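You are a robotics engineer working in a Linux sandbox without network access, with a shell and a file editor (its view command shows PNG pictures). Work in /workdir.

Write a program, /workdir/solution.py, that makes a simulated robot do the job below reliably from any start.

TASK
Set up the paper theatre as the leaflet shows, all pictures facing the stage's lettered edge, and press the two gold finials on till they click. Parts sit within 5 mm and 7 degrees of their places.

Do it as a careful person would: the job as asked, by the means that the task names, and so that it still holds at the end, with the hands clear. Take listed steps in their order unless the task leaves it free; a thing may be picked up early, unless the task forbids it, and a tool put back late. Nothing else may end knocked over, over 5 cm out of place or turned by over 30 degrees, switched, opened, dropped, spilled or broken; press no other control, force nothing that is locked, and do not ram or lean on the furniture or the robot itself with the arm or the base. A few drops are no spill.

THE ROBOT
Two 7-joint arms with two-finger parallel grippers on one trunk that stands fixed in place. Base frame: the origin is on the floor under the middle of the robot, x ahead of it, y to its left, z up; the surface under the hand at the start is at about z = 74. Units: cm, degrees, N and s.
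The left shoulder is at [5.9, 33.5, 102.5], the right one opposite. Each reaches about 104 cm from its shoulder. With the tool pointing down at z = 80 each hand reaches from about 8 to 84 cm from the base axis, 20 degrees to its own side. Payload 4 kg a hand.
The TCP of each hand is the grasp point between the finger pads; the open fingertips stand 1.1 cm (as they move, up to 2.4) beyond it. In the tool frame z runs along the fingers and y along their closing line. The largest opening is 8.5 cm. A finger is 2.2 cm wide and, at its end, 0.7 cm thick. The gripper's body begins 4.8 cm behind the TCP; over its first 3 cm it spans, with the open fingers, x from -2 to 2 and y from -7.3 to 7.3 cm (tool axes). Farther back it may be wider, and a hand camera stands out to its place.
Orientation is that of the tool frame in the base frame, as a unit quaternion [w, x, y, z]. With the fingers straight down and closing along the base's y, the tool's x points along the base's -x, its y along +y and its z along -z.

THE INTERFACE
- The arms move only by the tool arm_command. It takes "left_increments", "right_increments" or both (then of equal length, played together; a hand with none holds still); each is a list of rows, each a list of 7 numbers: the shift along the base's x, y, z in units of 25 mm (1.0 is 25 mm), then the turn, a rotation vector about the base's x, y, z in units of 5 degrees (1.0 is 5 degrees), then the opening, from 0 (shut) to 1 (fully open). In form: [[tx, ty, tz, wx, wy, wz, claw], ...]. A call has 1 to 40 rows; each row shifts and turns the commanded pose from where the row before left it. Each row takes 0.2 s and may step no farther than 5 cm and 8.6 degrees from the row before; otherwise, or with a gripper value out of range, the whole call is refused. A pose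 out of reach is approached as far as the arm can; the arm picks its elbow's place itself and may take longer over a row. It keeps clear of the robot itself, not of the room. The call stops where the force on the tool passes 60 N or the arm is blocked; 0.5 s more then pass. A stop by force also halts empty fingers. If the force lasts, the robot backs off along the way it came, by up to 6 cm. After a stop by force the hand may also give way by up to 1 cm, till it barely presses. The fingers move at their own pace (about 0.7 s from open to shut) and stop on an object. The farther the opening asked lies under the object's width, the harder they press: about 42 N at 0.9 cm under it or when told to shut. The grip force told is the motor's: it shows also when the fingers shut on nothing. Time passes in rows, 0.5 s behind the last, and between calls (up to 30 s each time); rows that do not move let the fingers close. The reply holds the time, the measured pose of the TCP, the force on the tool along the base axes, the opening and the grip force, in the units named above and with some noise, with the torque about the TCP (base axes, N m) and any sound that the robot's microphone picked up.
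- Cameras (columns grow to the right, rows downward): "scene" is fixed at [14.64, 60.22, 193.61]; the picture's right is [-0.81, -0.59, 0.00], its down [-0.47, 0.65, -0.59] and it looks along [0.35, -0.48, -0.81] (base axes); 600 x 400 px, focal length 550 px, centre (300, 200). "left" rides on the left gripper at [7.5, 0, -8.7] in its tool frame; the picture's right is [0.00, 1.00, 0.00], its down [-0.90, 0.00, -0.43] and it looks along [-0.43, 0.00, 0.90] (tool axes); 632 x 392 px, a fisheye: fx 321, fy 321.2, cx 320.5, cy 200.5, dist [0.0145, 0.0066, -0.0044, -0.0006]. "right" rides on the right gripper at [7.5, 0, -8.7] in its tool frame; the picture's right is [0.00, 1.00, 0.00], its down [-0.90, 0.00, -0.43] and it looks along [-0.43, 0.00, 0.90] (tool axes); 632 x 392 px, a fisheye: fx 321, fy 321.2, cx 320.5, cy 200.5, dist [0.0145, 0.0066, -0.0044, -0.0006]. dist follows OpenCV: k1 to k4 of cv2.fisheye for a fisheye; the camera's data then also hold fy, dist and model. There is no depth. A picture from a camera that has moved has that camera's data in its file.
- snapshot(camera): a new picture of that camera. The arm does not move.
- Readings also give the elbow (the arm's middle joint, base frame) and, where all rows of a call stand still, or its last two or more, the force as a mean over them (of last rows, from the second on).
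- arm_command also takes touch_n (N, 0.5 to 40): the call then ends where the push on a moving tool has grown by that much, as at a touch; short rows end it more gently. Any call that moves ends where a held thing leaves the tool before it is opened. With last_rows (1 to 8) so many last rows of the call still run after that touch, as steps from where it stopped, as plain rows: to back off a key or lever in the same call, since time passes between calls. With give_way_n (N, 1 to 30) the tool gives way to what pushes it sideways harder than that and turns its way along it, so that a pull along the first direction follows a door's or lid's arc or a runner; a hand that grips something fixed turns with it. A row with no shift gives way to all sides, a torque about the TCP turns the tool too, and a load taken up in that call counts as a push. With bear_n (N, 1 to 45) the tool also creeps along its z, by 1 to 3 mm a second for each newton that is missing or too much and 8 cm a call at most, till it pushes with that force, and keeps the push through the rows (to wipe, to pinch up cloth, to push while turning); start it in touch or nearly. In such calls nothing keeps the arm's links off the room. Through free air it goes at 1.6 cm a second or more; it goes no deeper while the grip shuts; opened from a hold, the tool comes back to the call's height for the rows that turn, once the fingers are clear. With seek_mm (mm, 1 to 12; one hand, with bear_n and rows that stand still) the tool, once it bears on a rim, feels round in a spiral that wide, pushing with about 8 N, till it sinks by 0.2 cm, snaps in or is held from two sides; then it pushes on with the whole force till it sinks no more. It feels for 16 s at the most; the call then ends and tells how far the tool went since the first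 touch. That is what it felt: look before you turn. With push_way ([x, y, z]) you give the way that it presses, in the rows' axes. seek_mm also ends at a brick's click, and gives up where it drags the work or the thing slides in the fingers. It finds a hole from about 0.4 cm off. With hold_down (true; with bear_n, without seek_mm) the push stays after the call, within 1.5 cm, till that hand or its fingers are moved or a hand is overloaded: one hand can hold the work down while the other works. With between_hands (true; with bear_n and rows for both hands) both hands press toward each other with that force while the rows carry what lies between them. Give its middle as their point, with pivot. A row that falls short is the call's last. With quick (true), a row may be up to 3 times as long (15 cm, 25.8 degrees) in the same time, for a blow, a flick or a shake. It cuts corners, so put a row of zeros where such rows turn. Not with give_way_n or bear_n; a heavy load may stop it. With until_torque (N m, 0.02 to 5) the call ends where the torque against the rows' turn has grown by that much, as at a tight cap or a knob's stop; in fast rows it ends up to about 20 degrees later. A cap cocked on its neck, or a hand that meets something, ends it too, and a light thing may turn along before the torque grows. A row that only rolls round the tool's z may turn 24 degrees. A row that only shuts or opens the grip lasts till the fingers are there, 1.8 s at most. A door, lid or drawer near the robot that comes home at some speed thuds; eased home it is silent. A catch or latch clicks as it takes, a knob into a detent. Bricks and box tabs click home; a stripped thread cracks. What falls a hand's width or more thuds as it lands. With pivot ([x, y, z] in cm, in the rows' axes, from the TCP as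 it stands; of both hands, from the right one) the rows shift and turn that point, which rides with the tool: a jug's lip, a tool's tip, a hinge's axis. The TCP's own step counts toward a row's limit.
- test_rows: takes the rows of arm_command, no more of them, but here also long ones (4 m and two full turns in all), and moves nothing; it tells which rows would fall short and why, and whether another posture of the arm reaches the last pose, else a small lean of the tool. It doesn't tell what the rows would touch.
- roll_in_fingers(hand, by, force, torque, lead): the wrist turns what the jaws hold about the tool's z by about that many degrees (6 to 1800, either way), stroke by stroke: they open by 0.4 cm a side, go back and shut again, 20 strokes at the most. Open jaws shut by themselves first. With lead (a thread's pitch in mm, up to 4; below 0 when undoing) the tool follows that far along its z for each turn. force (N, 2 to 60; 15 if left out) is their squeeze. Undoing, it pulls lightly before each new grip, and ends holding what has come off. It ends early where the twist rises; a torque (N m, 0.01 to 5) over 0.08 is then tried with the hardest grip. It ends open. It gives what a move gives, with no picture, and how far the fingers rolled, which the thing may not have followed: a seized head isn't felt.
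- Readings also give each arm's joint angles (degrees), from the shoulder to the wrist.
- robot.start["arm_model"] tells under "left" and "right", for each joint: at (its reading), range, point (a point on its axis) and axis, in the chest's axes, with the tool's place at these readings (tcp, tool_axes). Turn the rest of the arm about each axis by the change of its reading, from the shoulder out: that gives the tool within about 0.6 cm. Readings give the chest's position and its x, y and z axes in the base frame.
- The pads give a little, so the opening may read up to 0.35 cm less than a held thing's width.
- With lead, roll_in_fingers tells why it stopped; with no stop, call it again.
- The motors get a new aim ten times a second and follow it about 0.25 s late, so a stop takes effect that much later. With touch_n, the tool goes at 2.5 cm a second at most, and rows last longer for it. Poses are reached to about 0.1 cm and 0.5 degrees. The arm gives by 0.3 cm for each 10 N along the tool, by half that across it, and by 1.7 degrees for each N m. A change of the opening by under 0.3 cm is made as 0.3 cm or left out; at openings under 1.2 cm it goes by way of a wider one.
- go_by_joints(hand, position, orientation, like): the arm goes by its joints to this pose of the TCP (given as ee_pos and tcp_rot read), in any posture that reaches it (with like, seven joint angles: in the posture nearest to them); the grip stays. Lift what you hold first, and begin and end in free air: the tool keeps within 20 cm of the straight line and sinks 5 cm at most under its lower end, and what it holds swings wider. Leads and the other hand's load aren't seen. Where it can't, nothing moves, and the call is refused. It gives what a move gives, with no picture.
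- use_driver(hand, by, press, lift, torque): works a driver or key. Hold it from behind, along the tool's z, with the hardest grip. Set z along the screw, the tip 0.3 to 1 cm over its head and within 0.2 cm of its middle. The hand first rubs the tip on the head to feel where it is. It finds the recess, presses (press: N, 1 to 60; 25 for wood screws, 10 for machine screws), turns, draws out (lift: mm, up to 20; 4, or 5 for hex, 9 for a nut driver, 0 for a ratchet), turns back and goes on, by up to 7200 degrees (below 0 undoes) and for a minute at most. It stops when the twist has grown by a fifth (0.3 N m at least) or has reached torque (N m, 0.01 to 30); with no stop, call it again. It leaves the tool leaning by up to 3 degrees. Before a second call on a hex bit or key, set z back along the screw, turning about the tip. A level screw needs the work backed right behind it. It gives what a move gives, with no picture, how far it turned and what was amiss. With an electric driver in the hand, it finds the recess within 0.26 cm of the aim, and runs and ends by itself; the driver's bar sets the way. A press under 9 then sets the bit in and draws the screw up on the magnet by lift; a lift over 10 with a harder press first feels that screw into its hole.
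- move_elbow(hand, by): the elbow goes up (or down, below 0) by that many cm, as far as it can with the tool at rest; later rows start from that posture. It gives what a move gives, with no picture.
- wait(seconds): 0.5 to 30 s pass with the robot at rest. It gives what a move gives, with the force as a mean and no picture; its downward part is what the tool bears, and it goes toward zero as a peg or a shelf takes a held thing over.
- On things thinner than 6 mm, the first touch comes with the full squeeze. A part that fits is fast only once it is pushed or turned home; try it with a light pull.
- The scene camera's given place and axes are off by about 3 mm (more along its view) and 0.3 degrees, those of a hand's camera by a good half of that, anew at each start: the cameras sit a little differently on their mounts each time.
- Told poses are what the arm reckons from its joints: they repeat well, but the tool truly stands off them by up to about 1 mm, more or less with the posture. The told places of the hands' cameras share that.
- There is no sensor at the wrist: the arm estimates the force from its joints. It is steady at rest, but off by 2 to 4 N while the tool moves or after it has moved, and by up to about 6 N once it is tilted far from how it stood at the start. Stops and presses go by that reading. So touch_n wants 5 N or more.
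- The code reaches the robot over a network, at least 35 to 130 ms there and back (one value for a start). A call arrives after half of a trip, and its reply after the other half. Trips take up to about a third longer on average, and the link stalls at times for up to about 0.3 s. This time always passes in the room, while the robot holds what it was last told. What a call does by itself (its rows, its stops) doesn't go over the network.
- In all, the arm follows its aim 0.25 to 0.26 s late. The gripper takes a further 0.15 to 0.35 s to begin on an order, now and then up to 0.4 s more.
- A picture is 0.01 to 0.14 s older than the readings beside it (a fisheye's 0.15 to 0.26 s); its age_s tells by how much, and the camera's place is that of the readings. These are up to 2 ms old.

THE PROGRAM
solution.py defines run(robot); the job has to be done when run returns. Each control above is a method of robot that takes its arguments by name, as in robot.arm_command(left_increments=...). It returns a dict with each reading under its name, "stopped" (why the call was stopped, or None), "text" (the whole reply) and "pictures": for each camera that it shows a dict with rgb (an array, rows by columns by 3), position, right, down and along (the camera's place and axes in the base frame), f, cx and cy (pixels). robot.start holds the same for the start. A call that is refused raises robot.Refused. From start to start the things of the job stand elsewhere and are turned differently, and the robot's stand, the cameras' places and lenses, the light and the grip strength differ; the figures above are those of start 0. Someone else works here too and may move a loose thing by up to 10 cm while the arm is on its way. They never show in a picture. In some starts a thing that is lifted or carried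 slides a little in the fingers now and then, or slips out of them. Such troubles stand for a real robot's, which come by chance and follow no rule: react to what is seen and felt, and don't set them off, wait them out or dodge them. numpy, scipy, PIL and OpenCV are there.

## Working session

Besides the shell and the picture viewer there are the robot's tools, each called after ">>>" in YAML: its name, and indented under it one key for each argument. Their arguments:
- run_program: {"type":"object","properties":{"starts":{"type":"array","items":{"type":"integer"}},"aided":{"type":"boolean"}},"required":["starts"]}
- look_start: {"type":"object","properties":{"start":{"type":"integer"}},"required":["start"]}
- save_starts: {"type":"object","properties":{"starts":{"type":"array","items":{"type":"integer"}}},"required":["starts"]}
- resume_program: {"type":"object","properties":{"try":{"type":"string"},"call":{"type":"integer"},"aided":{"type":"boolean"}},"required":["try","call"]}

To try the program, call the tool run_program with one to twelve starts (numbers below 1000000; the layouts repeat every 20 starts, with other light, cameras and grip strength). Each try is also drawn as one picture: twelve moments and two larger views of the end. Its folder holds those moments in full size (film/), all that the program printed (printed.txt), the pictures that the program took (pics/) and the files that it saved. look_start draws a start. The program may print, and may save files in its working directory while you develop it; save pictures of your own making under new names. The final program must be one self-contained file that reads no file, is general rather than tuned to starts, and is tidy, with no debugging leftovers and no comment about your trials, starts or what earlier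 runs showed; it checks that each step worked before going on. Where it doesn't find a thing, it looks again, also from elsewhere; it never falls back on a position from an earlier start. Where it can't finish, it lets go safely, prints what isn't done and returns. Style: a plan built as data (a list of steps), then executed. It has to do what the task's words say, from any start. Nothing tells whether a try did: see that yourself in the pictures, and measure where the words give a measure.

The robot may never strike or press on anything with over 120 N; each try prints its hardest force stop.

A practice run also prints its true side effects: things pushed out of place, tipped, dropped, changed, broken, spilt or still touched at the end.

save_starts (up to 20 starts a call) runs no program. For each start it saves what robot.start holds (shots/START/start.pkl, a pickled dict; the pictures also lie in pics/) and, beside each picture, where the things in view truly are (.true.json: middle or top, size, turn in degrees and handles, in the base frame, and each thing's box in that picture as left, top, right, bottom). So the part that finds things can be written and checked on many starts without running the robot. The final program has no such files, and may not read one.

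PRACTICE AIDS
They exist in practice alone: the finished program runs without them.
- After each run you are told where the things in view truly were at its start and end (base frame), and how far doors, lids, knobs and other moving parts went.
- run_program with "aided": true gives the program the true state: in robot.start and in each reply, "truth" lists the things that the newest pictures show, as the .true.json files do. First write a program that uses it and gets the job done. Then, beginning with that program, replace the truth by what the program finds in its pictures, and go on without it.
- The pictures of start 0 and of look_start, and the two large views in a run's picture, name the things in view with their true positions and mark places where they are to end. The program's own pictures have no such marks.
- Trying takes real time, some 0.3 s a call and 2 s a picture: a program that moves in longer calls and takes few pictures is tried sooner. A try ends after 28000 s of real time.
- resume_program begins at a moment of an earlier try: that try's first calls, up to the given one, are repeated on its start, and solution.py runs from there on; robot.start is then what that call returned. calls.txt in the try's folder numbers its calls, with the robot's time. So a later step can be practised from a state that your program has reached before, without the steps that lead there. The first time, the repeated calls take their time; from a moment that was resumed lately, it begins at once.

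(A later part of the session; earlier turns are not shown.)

```bash
cd /workdir && ls && wc -l src/*.py && cat src/a_geometry.py src/b_hand.py
```

```text
__pycache__
base.py
both.sh
build.sh
cam.py
ed.py
ex1.py
ex2.py
fake.py
kin.py
lib.py
mont.py
pics
runs
shots
solution.py
src
start0
tmp
truth.py
  143 src/a_geometry.py
  154 src/b_hand.py
  298 src/c_vision.py
  356 src/d_parts.py
  314 src/e_motion.py
  230 src/f_looking.py
  322 src/g_skills.py
   46 src/h_plan.py
  141 src/z_debug.py
 2004 total
"""Sets up the paper theatre: cut-outs into their slots, then posts, arch and finials.

Lengths are in cm and angles in degrees, in the robot's base frame unless a name says otherwise.
A pose is a 4 x 4 matrix. Every part has its own frame with z up and its picture facing -y.
"""
from collections import namedtuple
from functools import cache, partial
from heapq import heappop, heappush
from itertools import islice, product

import cv2
import numpy as np
from scipy.optimize import least_squares
from scipy.spatial.transform import Rotation

HANDS = ("left", "right")
OTHER = {"left": "right", "right": "left"}
UP = np.array([0.0, 0.0, 1.0])


class Trouble(Exception):
    """A step can't go on the way it was begun."""


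# ---------------------------------------------------------------- geometry

def turn(axis, degrees):
    """The rotation about the x (0), y (1) or z (2) axis, as a pose."""
    c, s = np.cos(np.radians(degrees)), np.sin(np.radians(degrees))
    i, j = (axis + 1) % 3, (axis + 2) % 3
    pose = np.eye(4)
    pose[i, i], pose[i, j], pose[j, i], pose[j, j] = c, -s, s, c
    return pose


def shift(x=0.0, y=0.0, z=0.0):
    pose = np.eye(4)
    pose[:3, 3] = x, y, z
    return pose


def placed(x, y, z, yaw=0.0):
    return shift(x, y, z) @ turn(2, yaw)


def raised(pose, height):
    return shift(z=height) @ pose


def nudge(six):
    """The pose made of a shift and a rotation vector in degrees."""
    pose = shift(*six[:3])
    pose[:3, :3] = cv2.Rodrigues(np.radians(np.asarray(six[3:], float)))[0]
    return pose


def inverse(pose):
    back = np.eye(4)
    back[:3, :3] = pose[:3, :3].T
    back[:3, 3] = -pose[:3, :3].T @ pose[:3, 3]
    return back


def apply(pose, points):
    return np.asarray(points, float) @ pose[:3, :3].T + pose[:3, 3]


def rotvec(matrix):
    return np.degrees(cv2.Rodrigues(np.ascontiguousarray(matrix[:3, :3]))[0].ravel())


def yaw_of(pose):
    return np.degrees(np.arctan2(pose[1, 0], pose[0, 0]))


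def wrap(degrees):
    return (degrees + 180.0) % 360.0 - 180.0


def norm(vectors):
    return np.linalg.norm(vectors, axis=-1)


def unit(vectors):
    return vectors / (norm(vectors)[..., None] + 1e-12)


def gap(one, other):
    """How far two poses lie apart: (cm, degrees)."""
    return norm(one[:3, 3] - other[:3, 3]), norm(rotvec(inverse(one) @ other))


class Boxes:
    """A set of oriented boxes."""

    def __init__(self, poses=(), halves=()):
        self.poses = np.array(poses, float).reshape(-1, 4, 4)
        self.halves = np.array(halves, float).reshape(-1, 3)

    @classmethod
    def spanning(cls, *spans):
        """Upright boxes from (x0, x1, y0, y1, z0, z1)."""
        spans = np.array(spans, float).reshape(-1, 3, 2)
        return cls([shift(*middle) for middle in spans.mean(2)], np.abs(np.diff(spans)) / 2)

    def __add__(self, other):
        return Boxes(np.concatenate([self.poses, other.poses]), np.concatenate([self.halves, other.halves]))

    def moved(self, pose):
        return Boxes(pose @ self.poses, self.halves)

    def _local(self, points):
        return (points[None] - self.poses[:, None, :3, 3]) @ self.poses[:, :3, :3]

    def distance(self, points):
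        """The least distance of any point from any box, below 0 inside."""
        if not len(points) or not len(self.poses):
            return np.inf
        beyond = np.abs(self._local(points)) - self.halves[:, None]
        deepest = beyond.max(2).min()
        return deepest if deepest < 0 else np.sqrt((np.maximum(beyond, 0) ** 2).sum(2).min())

    def hide(self, eye, points, margin=0.15):
        """Which points have a box between them and the eye."""
        if not len(self.poses):
            return np.zeros(len(points), bool)
        origin = self._local(eye[None])
        way = self._local(points) - origin
        way[np.abs(way) < 1e-9] = 1e-9
        half = self.halves[:, None] + margin
        low, high = (-half - origin) / way, (half - origin) / way
        enter, leave = np.minimum(low, high).max(2), np.maximum(low, high).min(2)
        return ((enter < leave) & (enter > 0) & (enter < 1)).any(0)

    def outline(self, spacing=2.0):
        """Points along the boxes' edges."""
        points = [np.zeros((0, 3))]
        for pose, half in zip(self.poses, self.halves):
            for axis, a, b in product(range(3), (-1, 1), (-1, 1)):
                along = np.linspace(-1, 1, int(2 * half[axis] / spacing) + 2)
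                edge = np.roll(np.stack([along, a + 0 * along, b + 0 * along], 1), axis, 1)
                points.append(apply(pose, edge * half))
        return np.concatenate(points)


# ---------------------------------------------------------------- the hand and the arm

def tool_pose(aim):
    """An aim is (x, y, z, yaw, tilt, lean). Tilt swings the tool about its closing line, lean across it."""
    return shift(*aim[:3]) @ turn(2, aim[3]) @ turn(0, aim[5]) @ turn(1, 180 - aim[4])


def aim_of(pose):
    yaw, lean = np.arctan2(-pose[0, 1], pose[1, 1]), np.arcsin(np.clip(pose[2, 1], -1, 1))
    return np.array([*pose[:3, 3], *np.degrees([yaw, np.arctan2(-pose[2, 0], -pose[2, 2]), lean])])


def pose_of(position, quaternion):
    pose = shift(*position)
    pose[:3, :3] = Rotation.from_quat(np.roll(quaternion, -1)).as_matrix()
    return pose


def pose_from_axes(position, axes):
    pose = shift(*position)
    pose[:3, :3] = Rotation.from_matrix(np.transpose(axes)).as_matrix()
    return pose


def finger_swing(opening):
    return np.arcsin((opening / 2 - 0.55) / 5.75)


def fingertip(opening):
    """How far the fingertips stand beyond the TCP."""
    return 2.42 + 5.75 * (np.cos(finger_swing(opening)) - 1)


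def strut(start, end, half_width, half_thickness):
    """A box between two points (y, z) of the tool's closing plane."""
    way = np.subtract(end, start)
    pose = shift(0, *(np.add(start, end) / 2)) @ turn(0, np.degrees(np.arctan2(way[1], way[0])))
    return Boxes([pose], [(half_width, norm(way) / 2 + 0.3, half_thickness)])


class Gripper:
    """The bulk of a hand in its tool frame, at one opening."""

    known = {}

    def __init__(self, opening):
        a, tip = opening / 2, fingertip(opening)
        drive = np.radians(40) - finger_swing(opening)
        knuckle = (3.06 + 3.15 * np.cos(drive) + 0.38 * np.sin(drive), -8.3 + 3.15 * np.sin(drive) - 0.38 * np.cos(drive))
        finger = (Boxes.spanning((-0.85, 0.85, a, a + 0.7, tip - 1, tip), (-1.1, 1.1, a, a + 0.7, tip - 1, tip - 0.25),
                                 (-1.1, 1.1, a, a + 1.35, tip - 3.7, tip - 0.65),
                                 (-1.55, 1.55, a + 0.15, a + 1.7, tip - 5.6, tip - 3.7))
                  + strut((a + 2.55, tip - 5.05), knuckle, 1.4, 0.6)
                  + strut((a + 0.9, tip - 4.4), (1.32, -7.7), 1.95, 0.6) + strut((3.06, -8.3), knuckle, 1.2, 0.7))
        self.fingers = finger + finger.moved(turn(2, 180))
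        self.body = Boxes.spanning((-2, 2, -3.5, 3.5, -8, -4.8), (-3.8, 3.8, -4.4, 4.4, -15, -7.8),
                                   (-4.7, 4.7, -4.7, 4.7, -35, -15), (3, 11, -2.6, 2.6, -14, -7),
                                   (0, 9.5, -5, 5, -21, -14))
        self.boxes = self.fingers + self.body
        self.points = self.boxes.outline(2.5)

    @classmethod
    def at(cls, opening):
        opening = round(float(np.clip(opening, 0, 8.5)), 1)
        if opening not in cls.known:
            cls.known[opening] = cls(opening)
        return cls.known[opening]


class Chain:
    """An arm's joints. It follows a tool pose with the least joint motion, as the robot does."""

    def __init__(self, model, chest):
        self.zero, self.limits = np.radians(model["at"]), np.radians(model["range"])
        self.limits[5, 0] = np.radians(6)       # a straight wrist would swing the elbow out
        self.points, self.axes = apply(chest, model["point"]), unit(np.array(model["axis"]) @ chest[:3, :3].T)
        self.tool = chest @ pose_from_axes(model["tcp"], model["tool_axes"])
        self.cross = np.array([np.cross(np.eye(3), axis) for axis in self.axes])
        self.shoulder, self.roll_sense = self.points[1], -np.sign(self.axes[6] @ self.tool[:3, 2])
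        self.wrist = apply(inverse(self.tool), self.points[5])
        self.upper, self.lower = norm(self.points[3] - self.points[1]), norm(self.points[5] - self.points[3])
        self.length = self.upper + self.lower

    def forward(self, joints):
        """The tool's pose, and each joint's place and axis."""
        angles = (joints - self.zero)[:, None, None]
        moves = np.tile(np.eye(4), (7, 1, 1))
        moves[:, :3, :3] += np.sin(angles) * self.cross + (1 - np.cos(angles)) * self.cross @ self.cross
        moves[:, :3, 3] = self.points - (moves[:, :3, :3] @ self.points[..., None])[..., 0]
        for index in range(1, 7):
            moves[index] = moves[index - 1] @ moves[index]
        places = (moves[:, :3, :3] @ self.points[..., None])[..., 0] + moves[:, :3, 3]
        return moves[6] @ self.tool, places, (moves[:, :3, :3] @ self.axes[..., None])[..., 0]

    def spare(self, pose):
        """How much farther the arm could stretch at this tool pose."""
        return self.length - norm(apply(pose, self.wrist) - self.shoulder)

    def ease(self, pose):
        """About how many degrees elbow and wrist would have left at this tool pose, with the elbow up."""
        stretch = apply(pose, self.wrist) - self.shoulder
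        span, line = min(norm(stretch), self.length - 1e-3), unit(stretch)
        side = unit(np.cross(UP, line))
        along = (span ** 2 + self.upper ** 2 - self.lower ** 2) / (2 * span)
        elbow = along * line + np.sqrt(max(self.upper ** 2 - along ** 2, 0)) * np.cross(line, side)
        forearm, way = unit(stretch - elbow), pose[:3, 2]
        joints = np.array([np.arccos(unit(elbow) @ forearm), np.arctan2(way @ side, way @ np.cross(side, forearm)),
                           np.arccos(way @ forearm)])
        return np.degrees(min((self.limits[3:6, 1] - np.abs(joints)).min(), joints[2] - self.limits[5, 0]))

    def drawn_in(self, pose, spare):
        """The pose, leant by up to 8 degrees and then moved toward the shoulder till the arm has so much to spare."""
        for _ in range(2):
            excess, stretch = spare - self.spare(pose), apply(inverse(pose), self.shoulder) - self.wrist
            if excess <= 0:
                return pose
            axis = np.cross(self.wrist, unit(stretch))
            pose = pose @ nudge((0, 0, 0, *unit(axis) * min(4, np.degrees(excess / norm(axis)))))
        stretch = apply(pose, self.wrist) - self.shoulder
        excess = norm(stretch[:2]) - np.sqrt(max((self.length - spare) ** 2 - stretch[2] ** 2, 0))
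        return shift(*(-max(excess, 0) * unit(stretch[:2]))) @ pose

    def follow(self, joints, pose):
        """The joints after a short move to this pose (None if it isn't reached) and the joints' places."""
        for _ in range(12):
            tool, places, axes = self.forward(joints)
            error = np.concatenate([(pose[:3, 3] - tool[:3, 3]) / 100, np.radians(rotvec(pose @ inverse(tool)))])
            if np.abs(error).max() < 8e-4:
                return joints, places
            arms = (tool[:3, 3] - places) / 100
            jacobian = np.concatenate([axes[:, [1, 2, 0]] * arms[:, [2, 0, 1]] - axes[:, [2, 0, 1]] * arms[:, [1, 2, 0]], axes], 1).T
            change = jacobian.T @ np.linalg.solve(jacobian @ jacobian.T + 2e-5 * np.eye(6), error)
            joints = joints + change * min(1.0, 0.15 / np.abs(change).max())
        return None, places

    def sag(self, joints):
        """How much higher the elbow could stand with the tool at rest."""
        shoulder, elbow, wrist = self.forward(joints)[1][1::2]
        line = unit(wrist - shoulder)
        out = elbow - shoulder - (elbow - shoulder) @ line * line
        return norm(out) * norm(line[:2]) - out[2]

    def room(self, joints):
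        """How many degrees the joints have left, the elbow's stretch apart."""
        left = np.minimum(joints - self.limits[:, 0], self.limits[:, 1] - joints)
        left[3] = self.limits[3, 1] - joints[3] if joints[3] > self.limits[3, 0] else 0.0
        return np.degrees(left.min())


def along_links(places):
    """Points along the upper arm and the forearm."""
    return np.concatenate([np.linspace(places[1], places[3], 7)[2:-1], np.linspace(places[3], places[5], 6)])
```

```bash
cd /workdir && cat src/c_vision.py src/d_parts.py
```

```text
# ---------------------------------------------------------------- pictures and edge fitting

def tones(rgb):
    """Brightness, red against green and yellow against blue, on a log scale: a shadow changes only the first."""
    red, green, blue = np.moveaxis(np.log(np.asarray(rgb, np.float32) + 14), -1, 0)
    return np.stack([(red + green + blue) / 3, 2.2 * (red - green), 1.8 * ((red + green) / 2 - blue)], -1)


def sample(image, pixels):
    pixels = np.asarray(pixels, np.float32)
    flat = pixels.reshape(-1, 2)
    padded = np.zeros((-(-len(flat) // 1024) * 1024, 2), np.float32)
    padded[:len(flat)] = flat
    values = cv2.remap(image, padded.reshape(-1, 1024, 2), None, cv2.INTER_LINEAR, borderMode=cv2.BORDER_REPLICATE)
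    return values.reshape(len(padded), -1)[:len(flat)].reshape(*pixels.shape[:-1], -1)


def told_pose(picture):
    return pose_from_axes(picture["position"], [picture["right"], picture["down"], picture["along"]])


class Camera:
    """A lens at a pose, and what is known to stand in its way."""

    def __init__(self, lens, pose, screens):
        self.lens, self.pose, self.screens = lens, pose, screens

    @property
    def eye(self):
        return self.pose[:3, 3]

    def _bend(self, angle):
        k, square = self.lens["dist"], angle * angle
        return angle * (1 + square * (k[0] + square * (k[1] + square * (k[2] + square * k[3]))))

    def project(self, points, pose=None):
        local = apply(inverse(self.pose if pose is None else pose), points)
        radius = norm(local[..., :2]) + 1e-9
        angle = np.minimum(np.arctan2(radius, local[..., 2]), 1.5)
        spread = self._bend(angle) if "dist" in self.lens else np.tan(angle)
        focal = self.lens["f"], self.lens.get("fy", self.lens["f"])
        return local[..., :2] * (spread / radius)[..., None] * focal + (self.lens["cx"], self.lens["cy"])

    def rays(self, pixels):
        focal = self.lens["f"], self.lens.get("fy", self.lens["f"])
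        flat = (np.asarray(pixels, float) - (self.lens["cx"], self.lens["cy"])) / focal
        spread = norm(flat)
        angle = np.arctan(spread)
        if "dist" in self.lens:
            for _ in range(6):
                angle = angle + spread - self._bend(angle)
        local = np.concatenate([unit(flat) * np.sin(angle)[..., None], np.cos(angle)[..., None]], -1)
        return local @ self.pose[:3, :3].T

    def on_level(self, pixels, height):
        rays = self.rays(pixels)
        return self.eye + rays * ((height - self.eye[2]) / np.minimum(rays[..., 2], -1e-3))[..., None]

    def frames(self, pixels, margin=5):
        size = np.array(self.lens["rgb"].shape[1::-1])
        inside = ((pixels > margin) & (pixels < size - 1 - margin)).all(-1)
        return inside & (norm(pixels - (self.lens["cx"], self.lens["cy"])) < 345)

    def sees(self, points, screens=None):
        hidden = (self.screens if screens is None else self.screens + screens).hide(self.eye, points)
        return self.frames(self.project(points)) & ~hidden


class View(Camera):
    """One picture. The mount is how far the camera truly sits off its told pose."""

    def __init__(self, picture, mount, screens):
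        self.told = told_pose(picture)
        super().__init__(picture, self.told @ nudge(mount), screens)
        self.rgb = cv2.GaussianBlur(picture["rgb"].astype(np.float32), (0, 0), 0.7)
        self.tones = tones(self.rgb).astype(np.float32)


class Edges(namedtuple("Edges", "points along outward step trust")):
    """Samples of a thing's edges in its own frame.

    step is the change of tones from inside to outside (zeros where only a change of any kind is expected);
    trust tells how far the change of brightness counts.
    """

    @classmethod
    def of(cls, points, along, outward, step=(0, 0, 0), trust=1.0):
        points = np.asarray(points, float).reshape(-1, 3)
        fill = np.ones((len(points), 1))
        return cls(points, fill * along, fill * outward, fill * step, fill[:, 0] * trust)

    @classmethod
    def line(cls, start, end, outward, step, trust=1.0, spacing=0.5):
        start, end = np.array(start, float), np.array(end, float)
        count = max(1, int(round(norm(end - start) / spacing)))
        share = (np.arange(count)[:, None] + 0.5) / count
        return cls.of(start + share * (end - start), unit(end - start), outward, step, trust)

    @classmethod
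    def ring(cls, middle, radius, step, trust=1.0, count=16):
        angle = np.arange(count) * 2 * np.pi / count
        outward = np.stack([np.cos(angle), np.sin(angle), 0 * angle], 1)
        return cls.of(middle + radius * outward, np.cross(UP, outward), outward, step, trust)

    @classmethod
    def joined(cls, sets):
        return cls(*(np.concatenate(column) for column in zip(*sets)))

    def only(self, chosen):
        return Edges(*(column[chosen] for column in self))

    def moved(self, pose):
        rotation = pose[:3, :3].T
        return Edges(apply(pose, self.points), self.along @ rotation, self.outward @ rotation, self.step, self.trust)


def in_picture(view, edges):
    """Where edges (in the base frame) lie in the picture, with the outward normal there."""
    pixels = view.project(edges.points)
    along = unit(view.project(edges.points + 0.02 * edges.along) - pixels)
    normals = along[:, ::-1] * (1, -1)
    outward = view.project(edges.points + 0.02 * edges.outward) - pixels
    return pixels, normals * np.where((normals * outward).sum(1) < 0, -1, 1)[:, None]


def agreement(change, step, trust):
    """From -1 to 1: how well seen changes of tones agree with the expected steps."""
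    weight = np.stack([trust, np.ones_like(trust), np.ones_like(trust)], -1)
    change, step = change * weight, unit(step * weight)
    size = norm(change)
    return np.where(norm(step) > 0.5, (change * step).sum(-1), 0.8 * size) / np.sqrt(size ** 2 + 0.1 ** 2)


Marks = namedtuple("Marks", "view points pixels normals weights expected")


def mark_edges(view, edges, pose, span, screens=None):
    """Searches the picture across each edge sample, span cm to either side."""
    world = edges.moved(pose)
    seen = view.sees(world.points, screens)
    edges, world = edges.only(seen), world.only(seen)
    if not seen.any():
        return Marks(view, np.zeros((0, 3)), np.zeros((0, 2)), np.zeros((0, 2)), np.zeros(0), 0)
    pixels, normals = in_picture(view, world)
    reach = np.clip(span * view.lens["f"] / norm(world.points - view.eye), 1.6, 24)
    offsets = np.arange(-np.ceil(reach.max()) - 2, np.ceil(reach.max()) + 2.1, 0.5)
    lines = pixels[:, None] + offsets[None, :, None] * normals[:, None]
    sideways = (normals[:, ::-1] * (1, -1))[:, None]
    rgb = sum(sample(view.rgb, lines + side * sideways) for side in (-1.2, 0, 1.2)) / 3
    tone = tones(rgb)
    change, offsets = tone[:, 4:] - tone[:, :-4], offsets[2:-2]
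    fits = agreement(change, edges.step[:, None], edges.trust[:, None])
    merit = fits * np.abs(fits) * norm(change) ** 0.5 * np.exp(-0.5 * (offsets / reach[:, None]) ** 2)
    best = np.clip(np.where(np.abs(offsets) <= reach[:, None], merit, -9).argmax(1), 2, len(offsets) - 3)
    rows = np.arange(len(best))
    slope = rgb[:, 3:-1] - rgb[:, 1:-3]
    slope = (slope * unit(rgb[rows, best + 4] - rgb[rows, best])[:, None]).sum(-1)
    for _ in range(2):
        climb = np.stack([slope[rows, best + i] for i in (-1, 0, 1)]).argmax(0) - 1
        best = np.clip(best + climb, 1, len(offsets) - 2)
    before, peak, after = (slope[rows, best + i] for i in (-1, 0, 1))
    bend = np.minimum(before - 2 * peak + after, -1e-6)
    found = offsets[best] + 0.5 * np.clip(0.5 * (before - after) / bend, -0.6, 0.6)
    weights = fits[rows, best]
    good = (weights > 0.35) & (peak >= before) & (peak >= after) & (np.abs(found) <= reach + 0.5)
    return Marks(view, edges.points[good], (pixels + found[:, None] * normals)[good], normals[good],
                 weights[good], len(rows))


def misses(marks, pose, camera=None):
    """How many pixels each marked edge lies off the thing at this pose."""
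    return ((marks.view.project(apply(pose, marks.points), camera) - marks.pixels) * marks.normals).sum(1)


def softened(residuals, scale):
    """Residuals shrunk so that least squares on them all but ignores the outliers."""
    return residuals * scale / np.sqrt(scale ** 2 + residuals ** 2)


Fit = namedtuple("Fit", "pose share count spread")


def fit_pose(edges_of, pose, views, leeway, spans=(0.5, 0.25, 0.1), screens=None):
    """Refines a pose till the thing's edges lie on those in the pictures.

    edges_of gives the edges seen from an eye in the thing's frame. leeway is how far the pose may be off
    in each of its six freedoms (0: not at all). The fit tells the share and count of the edge samples
    that were met, and how uncertain each freedom stays.
    """
    leeway = np.array(leeway, float)
    free = leeway > 0
    values, spread, first = np.zeros(free.sum()), leeway.copy(), pose

    def pose_at(values):
        six = np.zeros(6)
        six[free] = values * leeway[free]
        return first @ nudge(six)

    for span in spans:
        marks = [mark_edges(view, edges_of(apply(inverse(pose), view.eye)), pose, span, screens) for view in views]
        if sum(len(mark.points) for mark in marks) < 4:
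            return Fit(pose, 0.0, 0, leeway)
        scales = [max(0.7, 0.4 * span * mark.view.lens["f"] / norm(mark.view.eye - pose[:3, 3])) for mark in marks]

        def residuals(values):
            trial = pose_at(values)
            return np.concatenate([softened(misses(mark, trial), scale) * mark.weights
                                   for mark, scale in zip(marks, scales)] + [values])

        result = least_squares(residuals, values, method="lm", max_nfev=25 * (1 + len(values)), xtol=1e-4, ftol=1e-5)
        values, pose = result.x, pose_at(result.x)
        spread[free] = np.sqrt(np.diag(np.linalg.inv(result.jac.T @ result.jac + np.eye(len(values))))) * leeway[free]
    count = sum(int((np.abs(misses(mark, pose)) < 1.1).sum()) for mark in marks)
    return Fit(pose, count / max(1, sum(mark.expected for mark in marks)), count, spread)


def fit_mount(edges_of, pose, views, mount):
    """Finds how a hand's camera sits from its views of one level thing; gives the mount and the thing's pose."""
    leeway = np.concatenate([(2, 2, 5), (0.2, 0.2, 0.25, 0.2, 0.2, 0.2), np.full(3 * len(views), 0.02)])
    values, first = np.concatenate([np.zeros(3), mount, np.zeros(3 * len(views))]) / leeway, pose

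    def unpack(values):
        values = values * leeway
        cameras = [shift(*wobble) @ view.told @ nudge(values[3:9]) for view, wobble in zip(views, values[9:].reshape(-1, 3))]
        return first @ placed(values[0], values[1], 0, values[2]), values[3:9], cameras

    for span in (0.5, 0.25, 0.1):
        marks = [mark_edges(view, edges_of(apply(inverse(pose), view.eye)), pose, span) for view in views]

        def residuals(values):
            trial, _, cameras = unpack(values)
            return np.concatenate([softened(misses(mark, trial, camera), max(0.8, 6 * span)) * mark.weights
                                   for mark, camera in zip(marks, cameras)] + [values])

        values = least_squares(residuals, values, method="lm", xtol=1e-4, ftol=1e-5).x
        pose, mount, cameras = unpack(values)
        for view, camera in zip(views, cameras):
            view.pose = camera
    met = sum(int((np.abs(misses(mark, pose)) < 1.1).sum()) for mark in marks)
    return mount, Fit(pose, met / max(1, sum(mark.expected for mark in marks)), met, None)


def match_poses(edges_of, poses, views, blur=0.0, screens=None, most=120):
    """A score for each of many like poses: how well the edges agree with the pictures, blurred by so many cm."""
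    poses = np.asarray(poses)
    middle = poses[len(poses) // 2]
    total, count = np.zeros(len(poses)), np.zeros(len(poses))
    for view in views:
        edges = edges_of(apply(inverse(middle), view.eye))
        edges = edges.only(view.sees(apply(middle, edges.points), screens))
        if not len(edges.points):
            continue
        edges = edges.only(slice(None, None, -(-len(edges.points) // most)))
        width = max(1.2, blur * view.lens["f"] / norm(middle[:3, 3] - view.eye))
        image = cv2.GaussianBlur(view.tones, (0, 0), 0.6 * width) if width > 1.2 else view.tones
        points = edges.points @ poses[:, :3, :3].transpose(0, 2, 1) + poses[:, None, :3, 3]
        pixels = view.project(points)
        normals = width * in_picture(view, edges.moved(middle))[1]
        change = sample(image, pixels + normals) - sample(image, pixels - normals)
        total += (agreement(change, edges.step, edges.trust) * view.frames(pixels)).sum(1)
        count += len(edges.points)
    return total / np.maximum(count, 1)


def sweep_level(views, edges, height, area, yaws, keep=6):
    """The likeliest poses of a level outline at this height, anywhere in the area (x0, x1, y0, y1)."""
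    cell, rim = 0.5, 21.0
    xs, ys = np.arange(area[0] - rim, area[1] + rim, cell), np.arange(area[2] - rim, area[3] + rim, cell)
    ground = np.stack([*np.meshgrid(xs, ys), np.full((len(ys), len(xs)), height)], -1)
    weight = np.array([edges.trust[0], 1, 1], np.float32)
    step = unit(edges.step[0] * weight)
    field, cover = np.zeros((len(ys), len(xs), 2), np.float32), np.zeros((len(ys), len(xs), 1), np.float32)
    for view in views:
        seen = view.sees(ground.reshape(-1, 3)).reshape(ground.shape[:2]).astype(np.uint8)
        seen = cv2.erode(seen, np.ones((3, 3), np.uint8))[..., None]
        flat = cv2.GaussianBlur(sample(cv2.GaussianBlur(view.tones, (0, 0), 1.5), view.project(ground)), (0, 0), 0.8)
        slopes = np.stack(np.gradient(flat * weight, axis=(1, 0)), 2) * 2
        field += seen * (slopes @ step) / np.sqrt((slopes ** 2).sum((2, 3)) + 0.06 ** 2)[..., None]
        cover += seen
    field /= np.maximum(cover, 1)
    size, found = int(2 * rim / cell) + 1, []
    for yaw in yaws:
        turned = edges.moved(turn(2, yaw))
        stamp = np.zeros((size, size, 2), np.float32)
        cells = np.round(turned.points[:, :2] / cell).astype(int) + size // 2
        stamp[cells[:, 1], cells[:, 0]] = turned.outward[:, :2]
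        scores = cv2.matchTemplate(field, stamp, cv2.TM_CCORR)
        for _ in range(3):
            _, score, _, (i, j) = cv2.minMaxLoc(scores)
            found.append((score, area[0] + i * cell, area[2] + j * cell, yaw))
            cv2.circle(scores, (i, j), 8, -1e9, -1)
    best = []
    for _, x, y, yaw in sorted(found, reverse=True):
        if all(np.hypot(x - other[0], y - other[1]) > 3 or abs(wrap(2 * (yaw - other[2]))) > 24 for other in best):
            best.append((x, y, yaw))
    return [placed(x, y, height, yaw) for x, y, yaw in best[:keep]]


# ---------------------------------------------------------------- the kit

TABLE_Z = 74.0
TAB = 1.2                       # how deep a tab or a post's foot sits in a board
STAGE_SIZE, BOARD_SIZE = (29.0, 20.5, 3.0), (26.0, 30.0, 1.6)
< truncated lines 306-378 >
...B), "snail": (-8.5, -8, -TAB),
                   "first post": (0.5, 3.5, -TAB), "second post": (0.5, 10.5, -TAB), "arch": (8.3, 0, 1.2, -90)},
}
RAILS = Boxes.spanning((5.8, 10.8, -8.5, -7.5, 0, 1.2), (5.8, 10.8, 7.5, 8.5, 0, 1.2))

# The stage's slots, (x, y) on its top with the lettered edge toward -y, as the leaflet fills them.
SLOTS = {"backdrop": (0, 8.15), "apple tree": (-7.2, 4.35), "cottage": (0, 4.35), "fir tree": (7.2, 4.35),
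         "pink flower": (-6.8, -0.05), "tulip": (0, -0.05), "sunflower": (6.8, -0.05),
         "snail": (-4.2, -4.65), "toadstool": (4.2, -4.65)}
POSTS, FINIALS = ("first post", "second post"), ("first finial", "second finial")
PLACES = {name: shift(x, y, -TAB) for name, (x, y) in SLOTS.items()}
PLACES["arch"] = shift(0, POST_Y, POST_SHOULDER - POST_DEPTH)
for post, finial, side in zip(POSTS, FINIALS, (1, -1)):
    PLACES[post] = shift(side * POST_X, POST_Y, -POST_DEPTH)
    PLACES[finial] = raised(PLACES[post], POST_SHOULDER + BAR[2] + BALL_HEIGHT)


def tab_half(name):
    return 8.0 if name == "backdrop" else 1.5


def slab_edges(size, to_table, eye):
    """The rim of a slab's top: against its own darker side where that shows, else against the table."""
    sides = []
    for outward in np.array([(1, 0, 0), (0, 1, 0), (-1, 0, 0), (0, -1, 0)], float):
        middle, along = outward * size / 2, np.cross(UP, outward) * size / 2
        shown = (eye - middle) @ outward / norm(eye - middle) * size[2] > 0.12
        sides.append(Edges.line(middle - along, middle + along, outward,
                                DARKER if shown else to_table, 1.0 if shown else 0.4, spacing=0.7))
    return Edges.joined(sides)


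def slot_edges(x, y, half):
    return Edges.joined([Edges.line((x - half + 0.2, y + 0.19 * s, -0.08), (x + half - 0.2, y + 0.19 * s, -0.08),
                                    (0, s, 0), BRIGHTER, spacing=0.7 if half > 2 else 0.35) for s in (-1, 1)]
                        + [Edges.of([(x + half * s, y, -0.08)] * 2, (0, 1, 0), (s, 0, 0), BRIGHTER) for s in (-1, 1)])


STAGE_HOLLOWS = Edges.joined([slot_edges(x, y, tab_half(name) + 0.05) for name, (x, y) in SLOTS.items()]
                             + [Edges.ring((s * POST_X, POST_Y, -0.08), 0.75, BRIGHTER) for s in (-1, 1)])
WOOD_TO_TABLE, GREY_TO_TABLE = (-0.3, -0.45, -0.5), (-0.2, -0.25, 0.0)


def cylinder_edges(radius, z0, z1, eye, step, trust=1.0, spacing=0.3, taper=0.0):
    """The two sides of an upright cylinder, thinner by taper at its top, as the eye sees them."""
    toward = unit(eye * (1, 1, 0))
    back = np.clip((radius - taper * (eye[2] - z0) / (z1 - z0)) / max(norm(eye[:2]), 1e-3), -0.9, 0.9)
    sides = [back * toward + s * np.sqrt(1 - back ** 2) * np.cross(UP, toward) for s in (-1, 1)]
    return Edges.joined([Edges.line(radius * side + z0 * UP, (radius - taper) * side + z1 * UP, side, step, trust, spacing)
                         for side in sides])


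def near_arc(z, radius, eye, outward, step, trust=1.0):
    """The part of a ring round the z axis that faces the eye."""
    ring = Edges.ring(z * UP, radius, step, trust, 24)
    return ring._replace(outward=0 * ring.outward + outward).only(ring.outward @ unit(eye * (1, 1, 0)) > 0.5)


def ball_edges(middle, radius, eye, step, trust=1.0, count=28):
    """The outline of a ball as the eye sees it."""
    toward = unit(eye - middle)
    back = radius / norm(eye - middle)
    first = unit(np.cross(toward, (0.6, 0.8, 0.01)))
    angle = np.arange(count)[:, None] * 2 * np.pi / count
    around = np.cos(angle) * first + np.sin(angle) * np.cross(toward, first)
    outward = back * toward + np.sqrt(1 - back ** 2) * around
    return Edges.of(middle + radius * outward, np.cross(toward, around), around, step, trust)


class Thing:
    """Something on the table: its look (edges), its bulk (boxes, points) and where it was last seen (pose)."""

    def __init__(self, name, boxes, points):
        self.name, self.boxes, self.points = name, boxes, points
        self.base, self.local = None, None

    @property
    def pose(self):
        if self.base is None:
            return self.local
        return None if self.base.pose is None else self.base.pose @ self.local

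    def put(self, pose, base=None):
        """Notes where it is; with a base it rides along when that is seen to have moved."""
        self.base, self.local = base, pose if base is None else inverse(base.pose) @ pose


class Leaflet(Thing):
    """An A3 sheet that leans back; its frame lies in the middle of its foot."""

    def __init__(self):
        lean = turn(0, -32)
        super().__init__("leaflet", Boxes.spanning((-21.5, 21.5, -0.5, 12, 0, 30.5)).moved(lean), np.zeros((0, 3)))
        corners = np.array([(-21, 0, 0), (21, 0, 0), (21, 0, 29.7), (-21, 0, 29.7)])
        self.rim = Edges.joined([Edges.line(start, end, np.cross((0, 1, 0), end - start), DARKER, spacing=1.0)
                                 for start, end in zip(corners, np.roll(corners, -1, 0))]).moved(lean)

    def edges(self, eye):
        return self.rim


class Slab(Thing):
    """The stage or a board; its frame lies in the middle of its top."""

    def __init__(self, name, size, to_table, hollows=None, extras=Boxes()):
        x, y, z = size
        boxes = Boxes.spanning((-x / 2, x / 2, -y / 2, y / 2, -z, 0)) + extras
        super().__init__(name, boxes, boxes.outline(1.5))
        self.size, self.to_table, self.hollows = np.array(size), to_table, hollows
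        self.top, self.focus = TABLE_Z + z, np.zeros(3)

    def edges(self, eye):
        rim = slab_edges(self.size, self.to_table, eye)
        return rim if self.hollows is None else Edges.joined([rim, self.hollows])


def grip_at(x, z, beyond, flip, tilt, thickness):
    """The tool's pose in a part's frame with the fingertips so far beyond the point (x, z)."""
    return tool_pose((x, 0, z, flip, tilt, 0)) @ shift(z=beyond - fingertip(thickness))


class CutOut(Thing):
    """A flat picture with a tab; its frame lies in the middle of the tab's lower edge.

    Like every part it offers grips (tool poses in its frame, with their merit), variants (turns of it that
    change nothing or next to nothing, with their cost), its leeway (how far it may stand off its place)
    and the depth to which it goes into that place.
    """

    thickness, depth, leeway, scale = 0.3, TAB, (0.2, 0.1, 0.03, 2.0, 0.3, 0.3), 50

    def __init__(self, name, extras=Boxes()):
        self.layers, (x, z) = PICTURES[name], HANDLES[name]
        if name in SLOTS:
            self.layers = [(CREAM, panel(-tab_half(name) + 0.1, tab_half(name) - 0.1, 0.1, 1.3))] + self.layers
        self.paint = np.full((18 * self.scale, 24 * self.scale), -1, np.int32)
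        for index, (_, shape) in enumerate(self.layers):
            cv2.fillPoly(self.paint, [self._cells(shape)], index)
        filled = cv2.dilate((self.paint >= 0).astype(np.uint8), np.ones((9, 9), np.uint8))
        rim = np.concatenate(cv2.findContours(filled, cv2.RETR_EXTERNAL, cv2.CHAIN_APPROX_NONE)[0])[::20, 0]
        inner = np.argwhere(filled[::self.scale, ::self.scale])[:, ::-1] * self.scale
        flat = np.concatenate([rim, inner]) / self.scale - (12, 1)
        low, high = flat.min(0), flat.max(0)
        super().__init__(name, Boxes.spanning((low[0], high[0], -0.15, 0.15, low[1], high[1])) + extras,
                         np.concatenate([np.insert(flat, 1, 0, 1), extras.outline(0.7)]))
        self.face = Edges.joined([self._layer_edges(index) for index in range(len(self.layers))])
        self.focus = np.array([0, 0, 0.6 * high[1]])
        self.variants = [(shift(z=TAB) @ turn(0, np.clip(lean, -2, 2)) @ shift(z=z - TAB)
                          @ turn(0, lean - np.clip(lean, -2, 2)) @ shift(z=-z), abs(lean))
                         for lean in (0, -2, 2, -3.5, 3.5, -5, 5, -7, 7)]
        grips = [(grip_at(x, z, beyond, flip, tilt, self.thickness), tilt)
                 for beyond, flip, tilt in product((1.7, 1.1, 0.5, -0.1, -0.7), (0, 180), range(-40, 41, 10))]
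        self.grips = [(grip, min(self._covered(grip), 6) / 2 - abs(tilt) / 25) for grip, tilt in grips
                      if self._covered(grip) > 2.3 and self._clears(grip, extras)]

    def _cells(self, flat):
        return np.round((np.asarray(flat) + (12, 1)) * self.scale).astype(np.int32)

    def layer_at(self, flat):
        cells = np.clip(self._cells(flat), 0, np.array(self.paint.shape[::-1]) - 1)
        return self.paint[cells[..., 1], cells[..., 0]]

    def _covered(self, grip):
        """How many square cm of the picture a pad covers."""
        x, z = np.meshgrid(np.arange(-1, 1.1, 0.2), fingertip(self.thickness) - np.arange(0.1, 3.7, 0.2))
        return 0.04 * (self.layer_at(apply(grip, np.stack([x, 0 * x, z], -1))[..., ::2]) >= 0).sum()

    def _clears(self, grip, extras):
        gripper = Gripper.at(self.thickness)
        return min(gripper.body.distance(apply(inverse(grip), self.points)),
                   extras.distance(apply(grip, gripper.points))) > 0.35

    def _layer_edges(self, index):
        """The edges of one coloured shape where it lies on top and stands out against what is beside it."""
        shape = self.layers[index][1]
        closed = np.concatenate([shape, shape[:1]])
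        run = np.concatenate([[0], np.cumsum(norm(np.diff(closed, axis=0)))])
        spots = np.arange(0.13, run[-1], 0.6 if run[-1] > 20 else 0.28)
        flat = np.stack([np.interp(spots, run, closed[:, i]) for i in (0, 1)], 1)
        along = unit(np.diff(closed, axis=0))[np.searchsorted(run, spots) - 1]
        outward = along[:, ::-1] * (1, -1)
        colours = tones([colour for colour, _ in self.layers] + [CREAM])
        step = colours[self.layer_at(flat + 0.1 * outward)] - colours[index]
        keep = (self.layer_at(flat - 0.06 * outward) == index) & (norm(step) > 0.35)
        return Edges.of(np.insert(flat, 1, -0.15, 1), np.insert(along, 1, 0, 1), np.insert(outward, 1, 0, 1),
                        step, 0.8).only(keep)

    def edges(self, eye):
        """The picture's edges, if the eye is far enough in front of it."""
        return self.face.only(unit(eye - self.face.points)[:, 1] < -0.22)


class Arch(CutOut):
    """A bar with two holes under a flat crest; its frame lies in the middle of the bar's underside."""

    depth, leeway = POST_HEIGHT - POST_SHOULDER, (0.6, 0.6, 0.03, 1.0, 0.1, 2.0)

    def __init__(self):
        x, y, z = BAR
        super().__init__("arch", Boxes.spanning((-x, x, -y, y, 0, z)))
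        self.focus, self.variants = np.array([0, 0, z]), [(np.eye(4), 0)]

    def edges(self, eye):
        """The crest's picture, the holes and the bar's outline."""
        x, y, z = BAR
        sets = [super().edges(eye)]
        if unit(eye)[2] > 0.3:
            sets += [Edges.ring((s * POST_X, 0, z), 0.46, (1, 0.3, 0), count=12) for s in (-1, 1)]
        for outward in np.array([(1, 0, 0), (0, 1, 0), (-1, 0, 0), (0, -1, 0)], float):
            middle, along = outward * BAR, np.cross(UP, outward) * BAR
            facing = (eye - middle) @ outward > 0
            level = 0 if facing == (eye[2] > z / 2) else z
            side = Edges.line(middle - along + level * UP, middle + along + level * UP, outward + (2 * level - z) * UP,
                              FROM_RED, 0.4, 0.6 if outward[1] else 0.25)
            behind_crest = outward[1] and not facing
            sets.append(side.only(np.abs(side.points[:, 0]) > (11 if behind_crest else -1)))
        return Edges.joined(sets)


class Post(Thing):
    """A red rod with a thin peg on top; its frame lies in the middle of its foot."""

    thickness, depth, leeway = 2 * POST_RADIUS, POST_DEPTH, (0.1, 0.1, 0.03, 2.0, 2.0, 0)
    variants = [(turn(2, spin), 0) for spin in range(0, 360, 20)]

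    def __init__(self, name):
        rings = [Edges.ring(z * UP, POST_RADIUS if z < POST_SHOULDER else PEG_RADIUS, BRIGHTER, count=6).points
                 for z in np.linspace(0, POST_HEIGHT, 22)]
        super().__init__(name, Boxes.spanning((-0.7, 0.7, -0.7, 0.7, 0, POST_SHOULDER),
                                              (-0.4, 0.4, -0.4, 0.4, POST_SHOULDER, POST_HEIGHT)), np.concatenate(rings))
        self.focus = np.array([0, 0, 12.0])
        self.grips = [(grip_at(0, POST_SHOULDER - 1.9, 1.8, 0, tilt, self.thickness), 3 - abs(tilt) / 25)
                      for tilt in (0, -15, 15, -30, 30)]

    def edges(self, eye):
        peg = cylinder_edges(PEG_RADIUS, POST_SHOULDER + BAR[2] + 0.05, POST_HEIGHT - 0.4, eye, (-0.5, -0.4, -0.6), 0.6, 0.1)
        band = [near_arc(z, POST_RADIUS, eye, s * UP, (-0.3, 1, -0.3), 0.5) for z, s in zip(BAND, (-1, 1))]
        return Edges.joined([cylinder_edges(POST_RADIUS, POST_DEPTH + 0.3, BAND[0] - 0.2, eye, FROM_RED, 0.5, 0.4), peg, *band])


class Finial(Thing):
    """A gold ball on a collar; its frame lies in the ball's middle, with the socket toward -z."""

    thickness, depth, focus = 2 * BALL_RADIUS, POST_HEIGHT - POST_SHOULDER - BAR[2], np.zeros(3)
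    leeway = (0.2, 0.2, 0.2, 10.0, 10.0, 0)
    variants = [(turn(2, spin), 0) for spin in range(0, 360, 15)]

    def __init__(self, name):
        rings = [Edges.ring(z * UP, np.sqrt(BALL_RADIUS ** 2 - z ** 2), BRIGHTER, count=10).points
                 for z in (-0.55, 0, 0.55, 0.9, 1.09)]
        rings.append(Edges.ring(-BALL_HEIGHT * UP, COLLAR_RADIUS, BRIGHTER, count=10).points)
        super().__init__(name, Boxes.spanning((-0.8, 0.8, -0.8, 0.8, -BALL_HEIGHT, 0.8)), np.concatenate(rings))

    @staticmethod
    def ball(eye):
        return ball_edges(np.zeros(3), BALL_RADIUS, eye, FROM_GOLD, 0.0)

    @staticmethod
    def _behind_collar(eye, points):
        rays = unit(points - eye)
        rise = np.where(np.abs(rays[:, 2:]) < 1e-6, 1e-6, rays[:, 2:])
        levels = np.linspace(-BALL_HEIGHT - 0.03, COLLAR_HEIGHT - BALL_HEIGHT, 8)
        return np.any([norm((eye + rays * (z - eye[2]) / rise)[:, :2]) < COLLAR_RADIUS for z in levels], 0)

    def edges(self, eye):
        """The outline of ball and collar against what lies behind them, and the socket's mouth."""
        ball = self.ball(eye)
        ball = ball.only(~self._behind_collar(eye, ball.points) & (ball.points[:, 2] > -0.7))
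        mouth = -BALL_HEIGHT * UP
        rim = Edges.ring(mouth, COLLAR_RADIUS, FROM_GOLD, 0.0, 28)
        rim = rim.only((((eye - rim.points) * rim.outward).sum(1) > 0) != (eye[2] < mouth[2]))
        collar = Edges.joined([rim._replace(outward=rim.outward - UP),
                               cylinder_edges(COLLAR_RADIUS, mouth[2], mouth[2] + COLLAR_HEIGHT, eye, FROM_GOLD, 0.0, 0.12,
                                              COLLAR_RADIUS - NECK_RADIUS)])
        collar = collar.only(norm(np.cross(unit(collar.points - eye), eye)) > BALL_RADIUS + 0.06)
        socket = Edges.ring(mouth + 0.06 * UP, SOCKET_RADIUS, BRIGHTER, count=12)
        return Edges.joined([ball, collar, socket.only(np.full(12, unit(eye - mouth)[2] < -0.5))])
```

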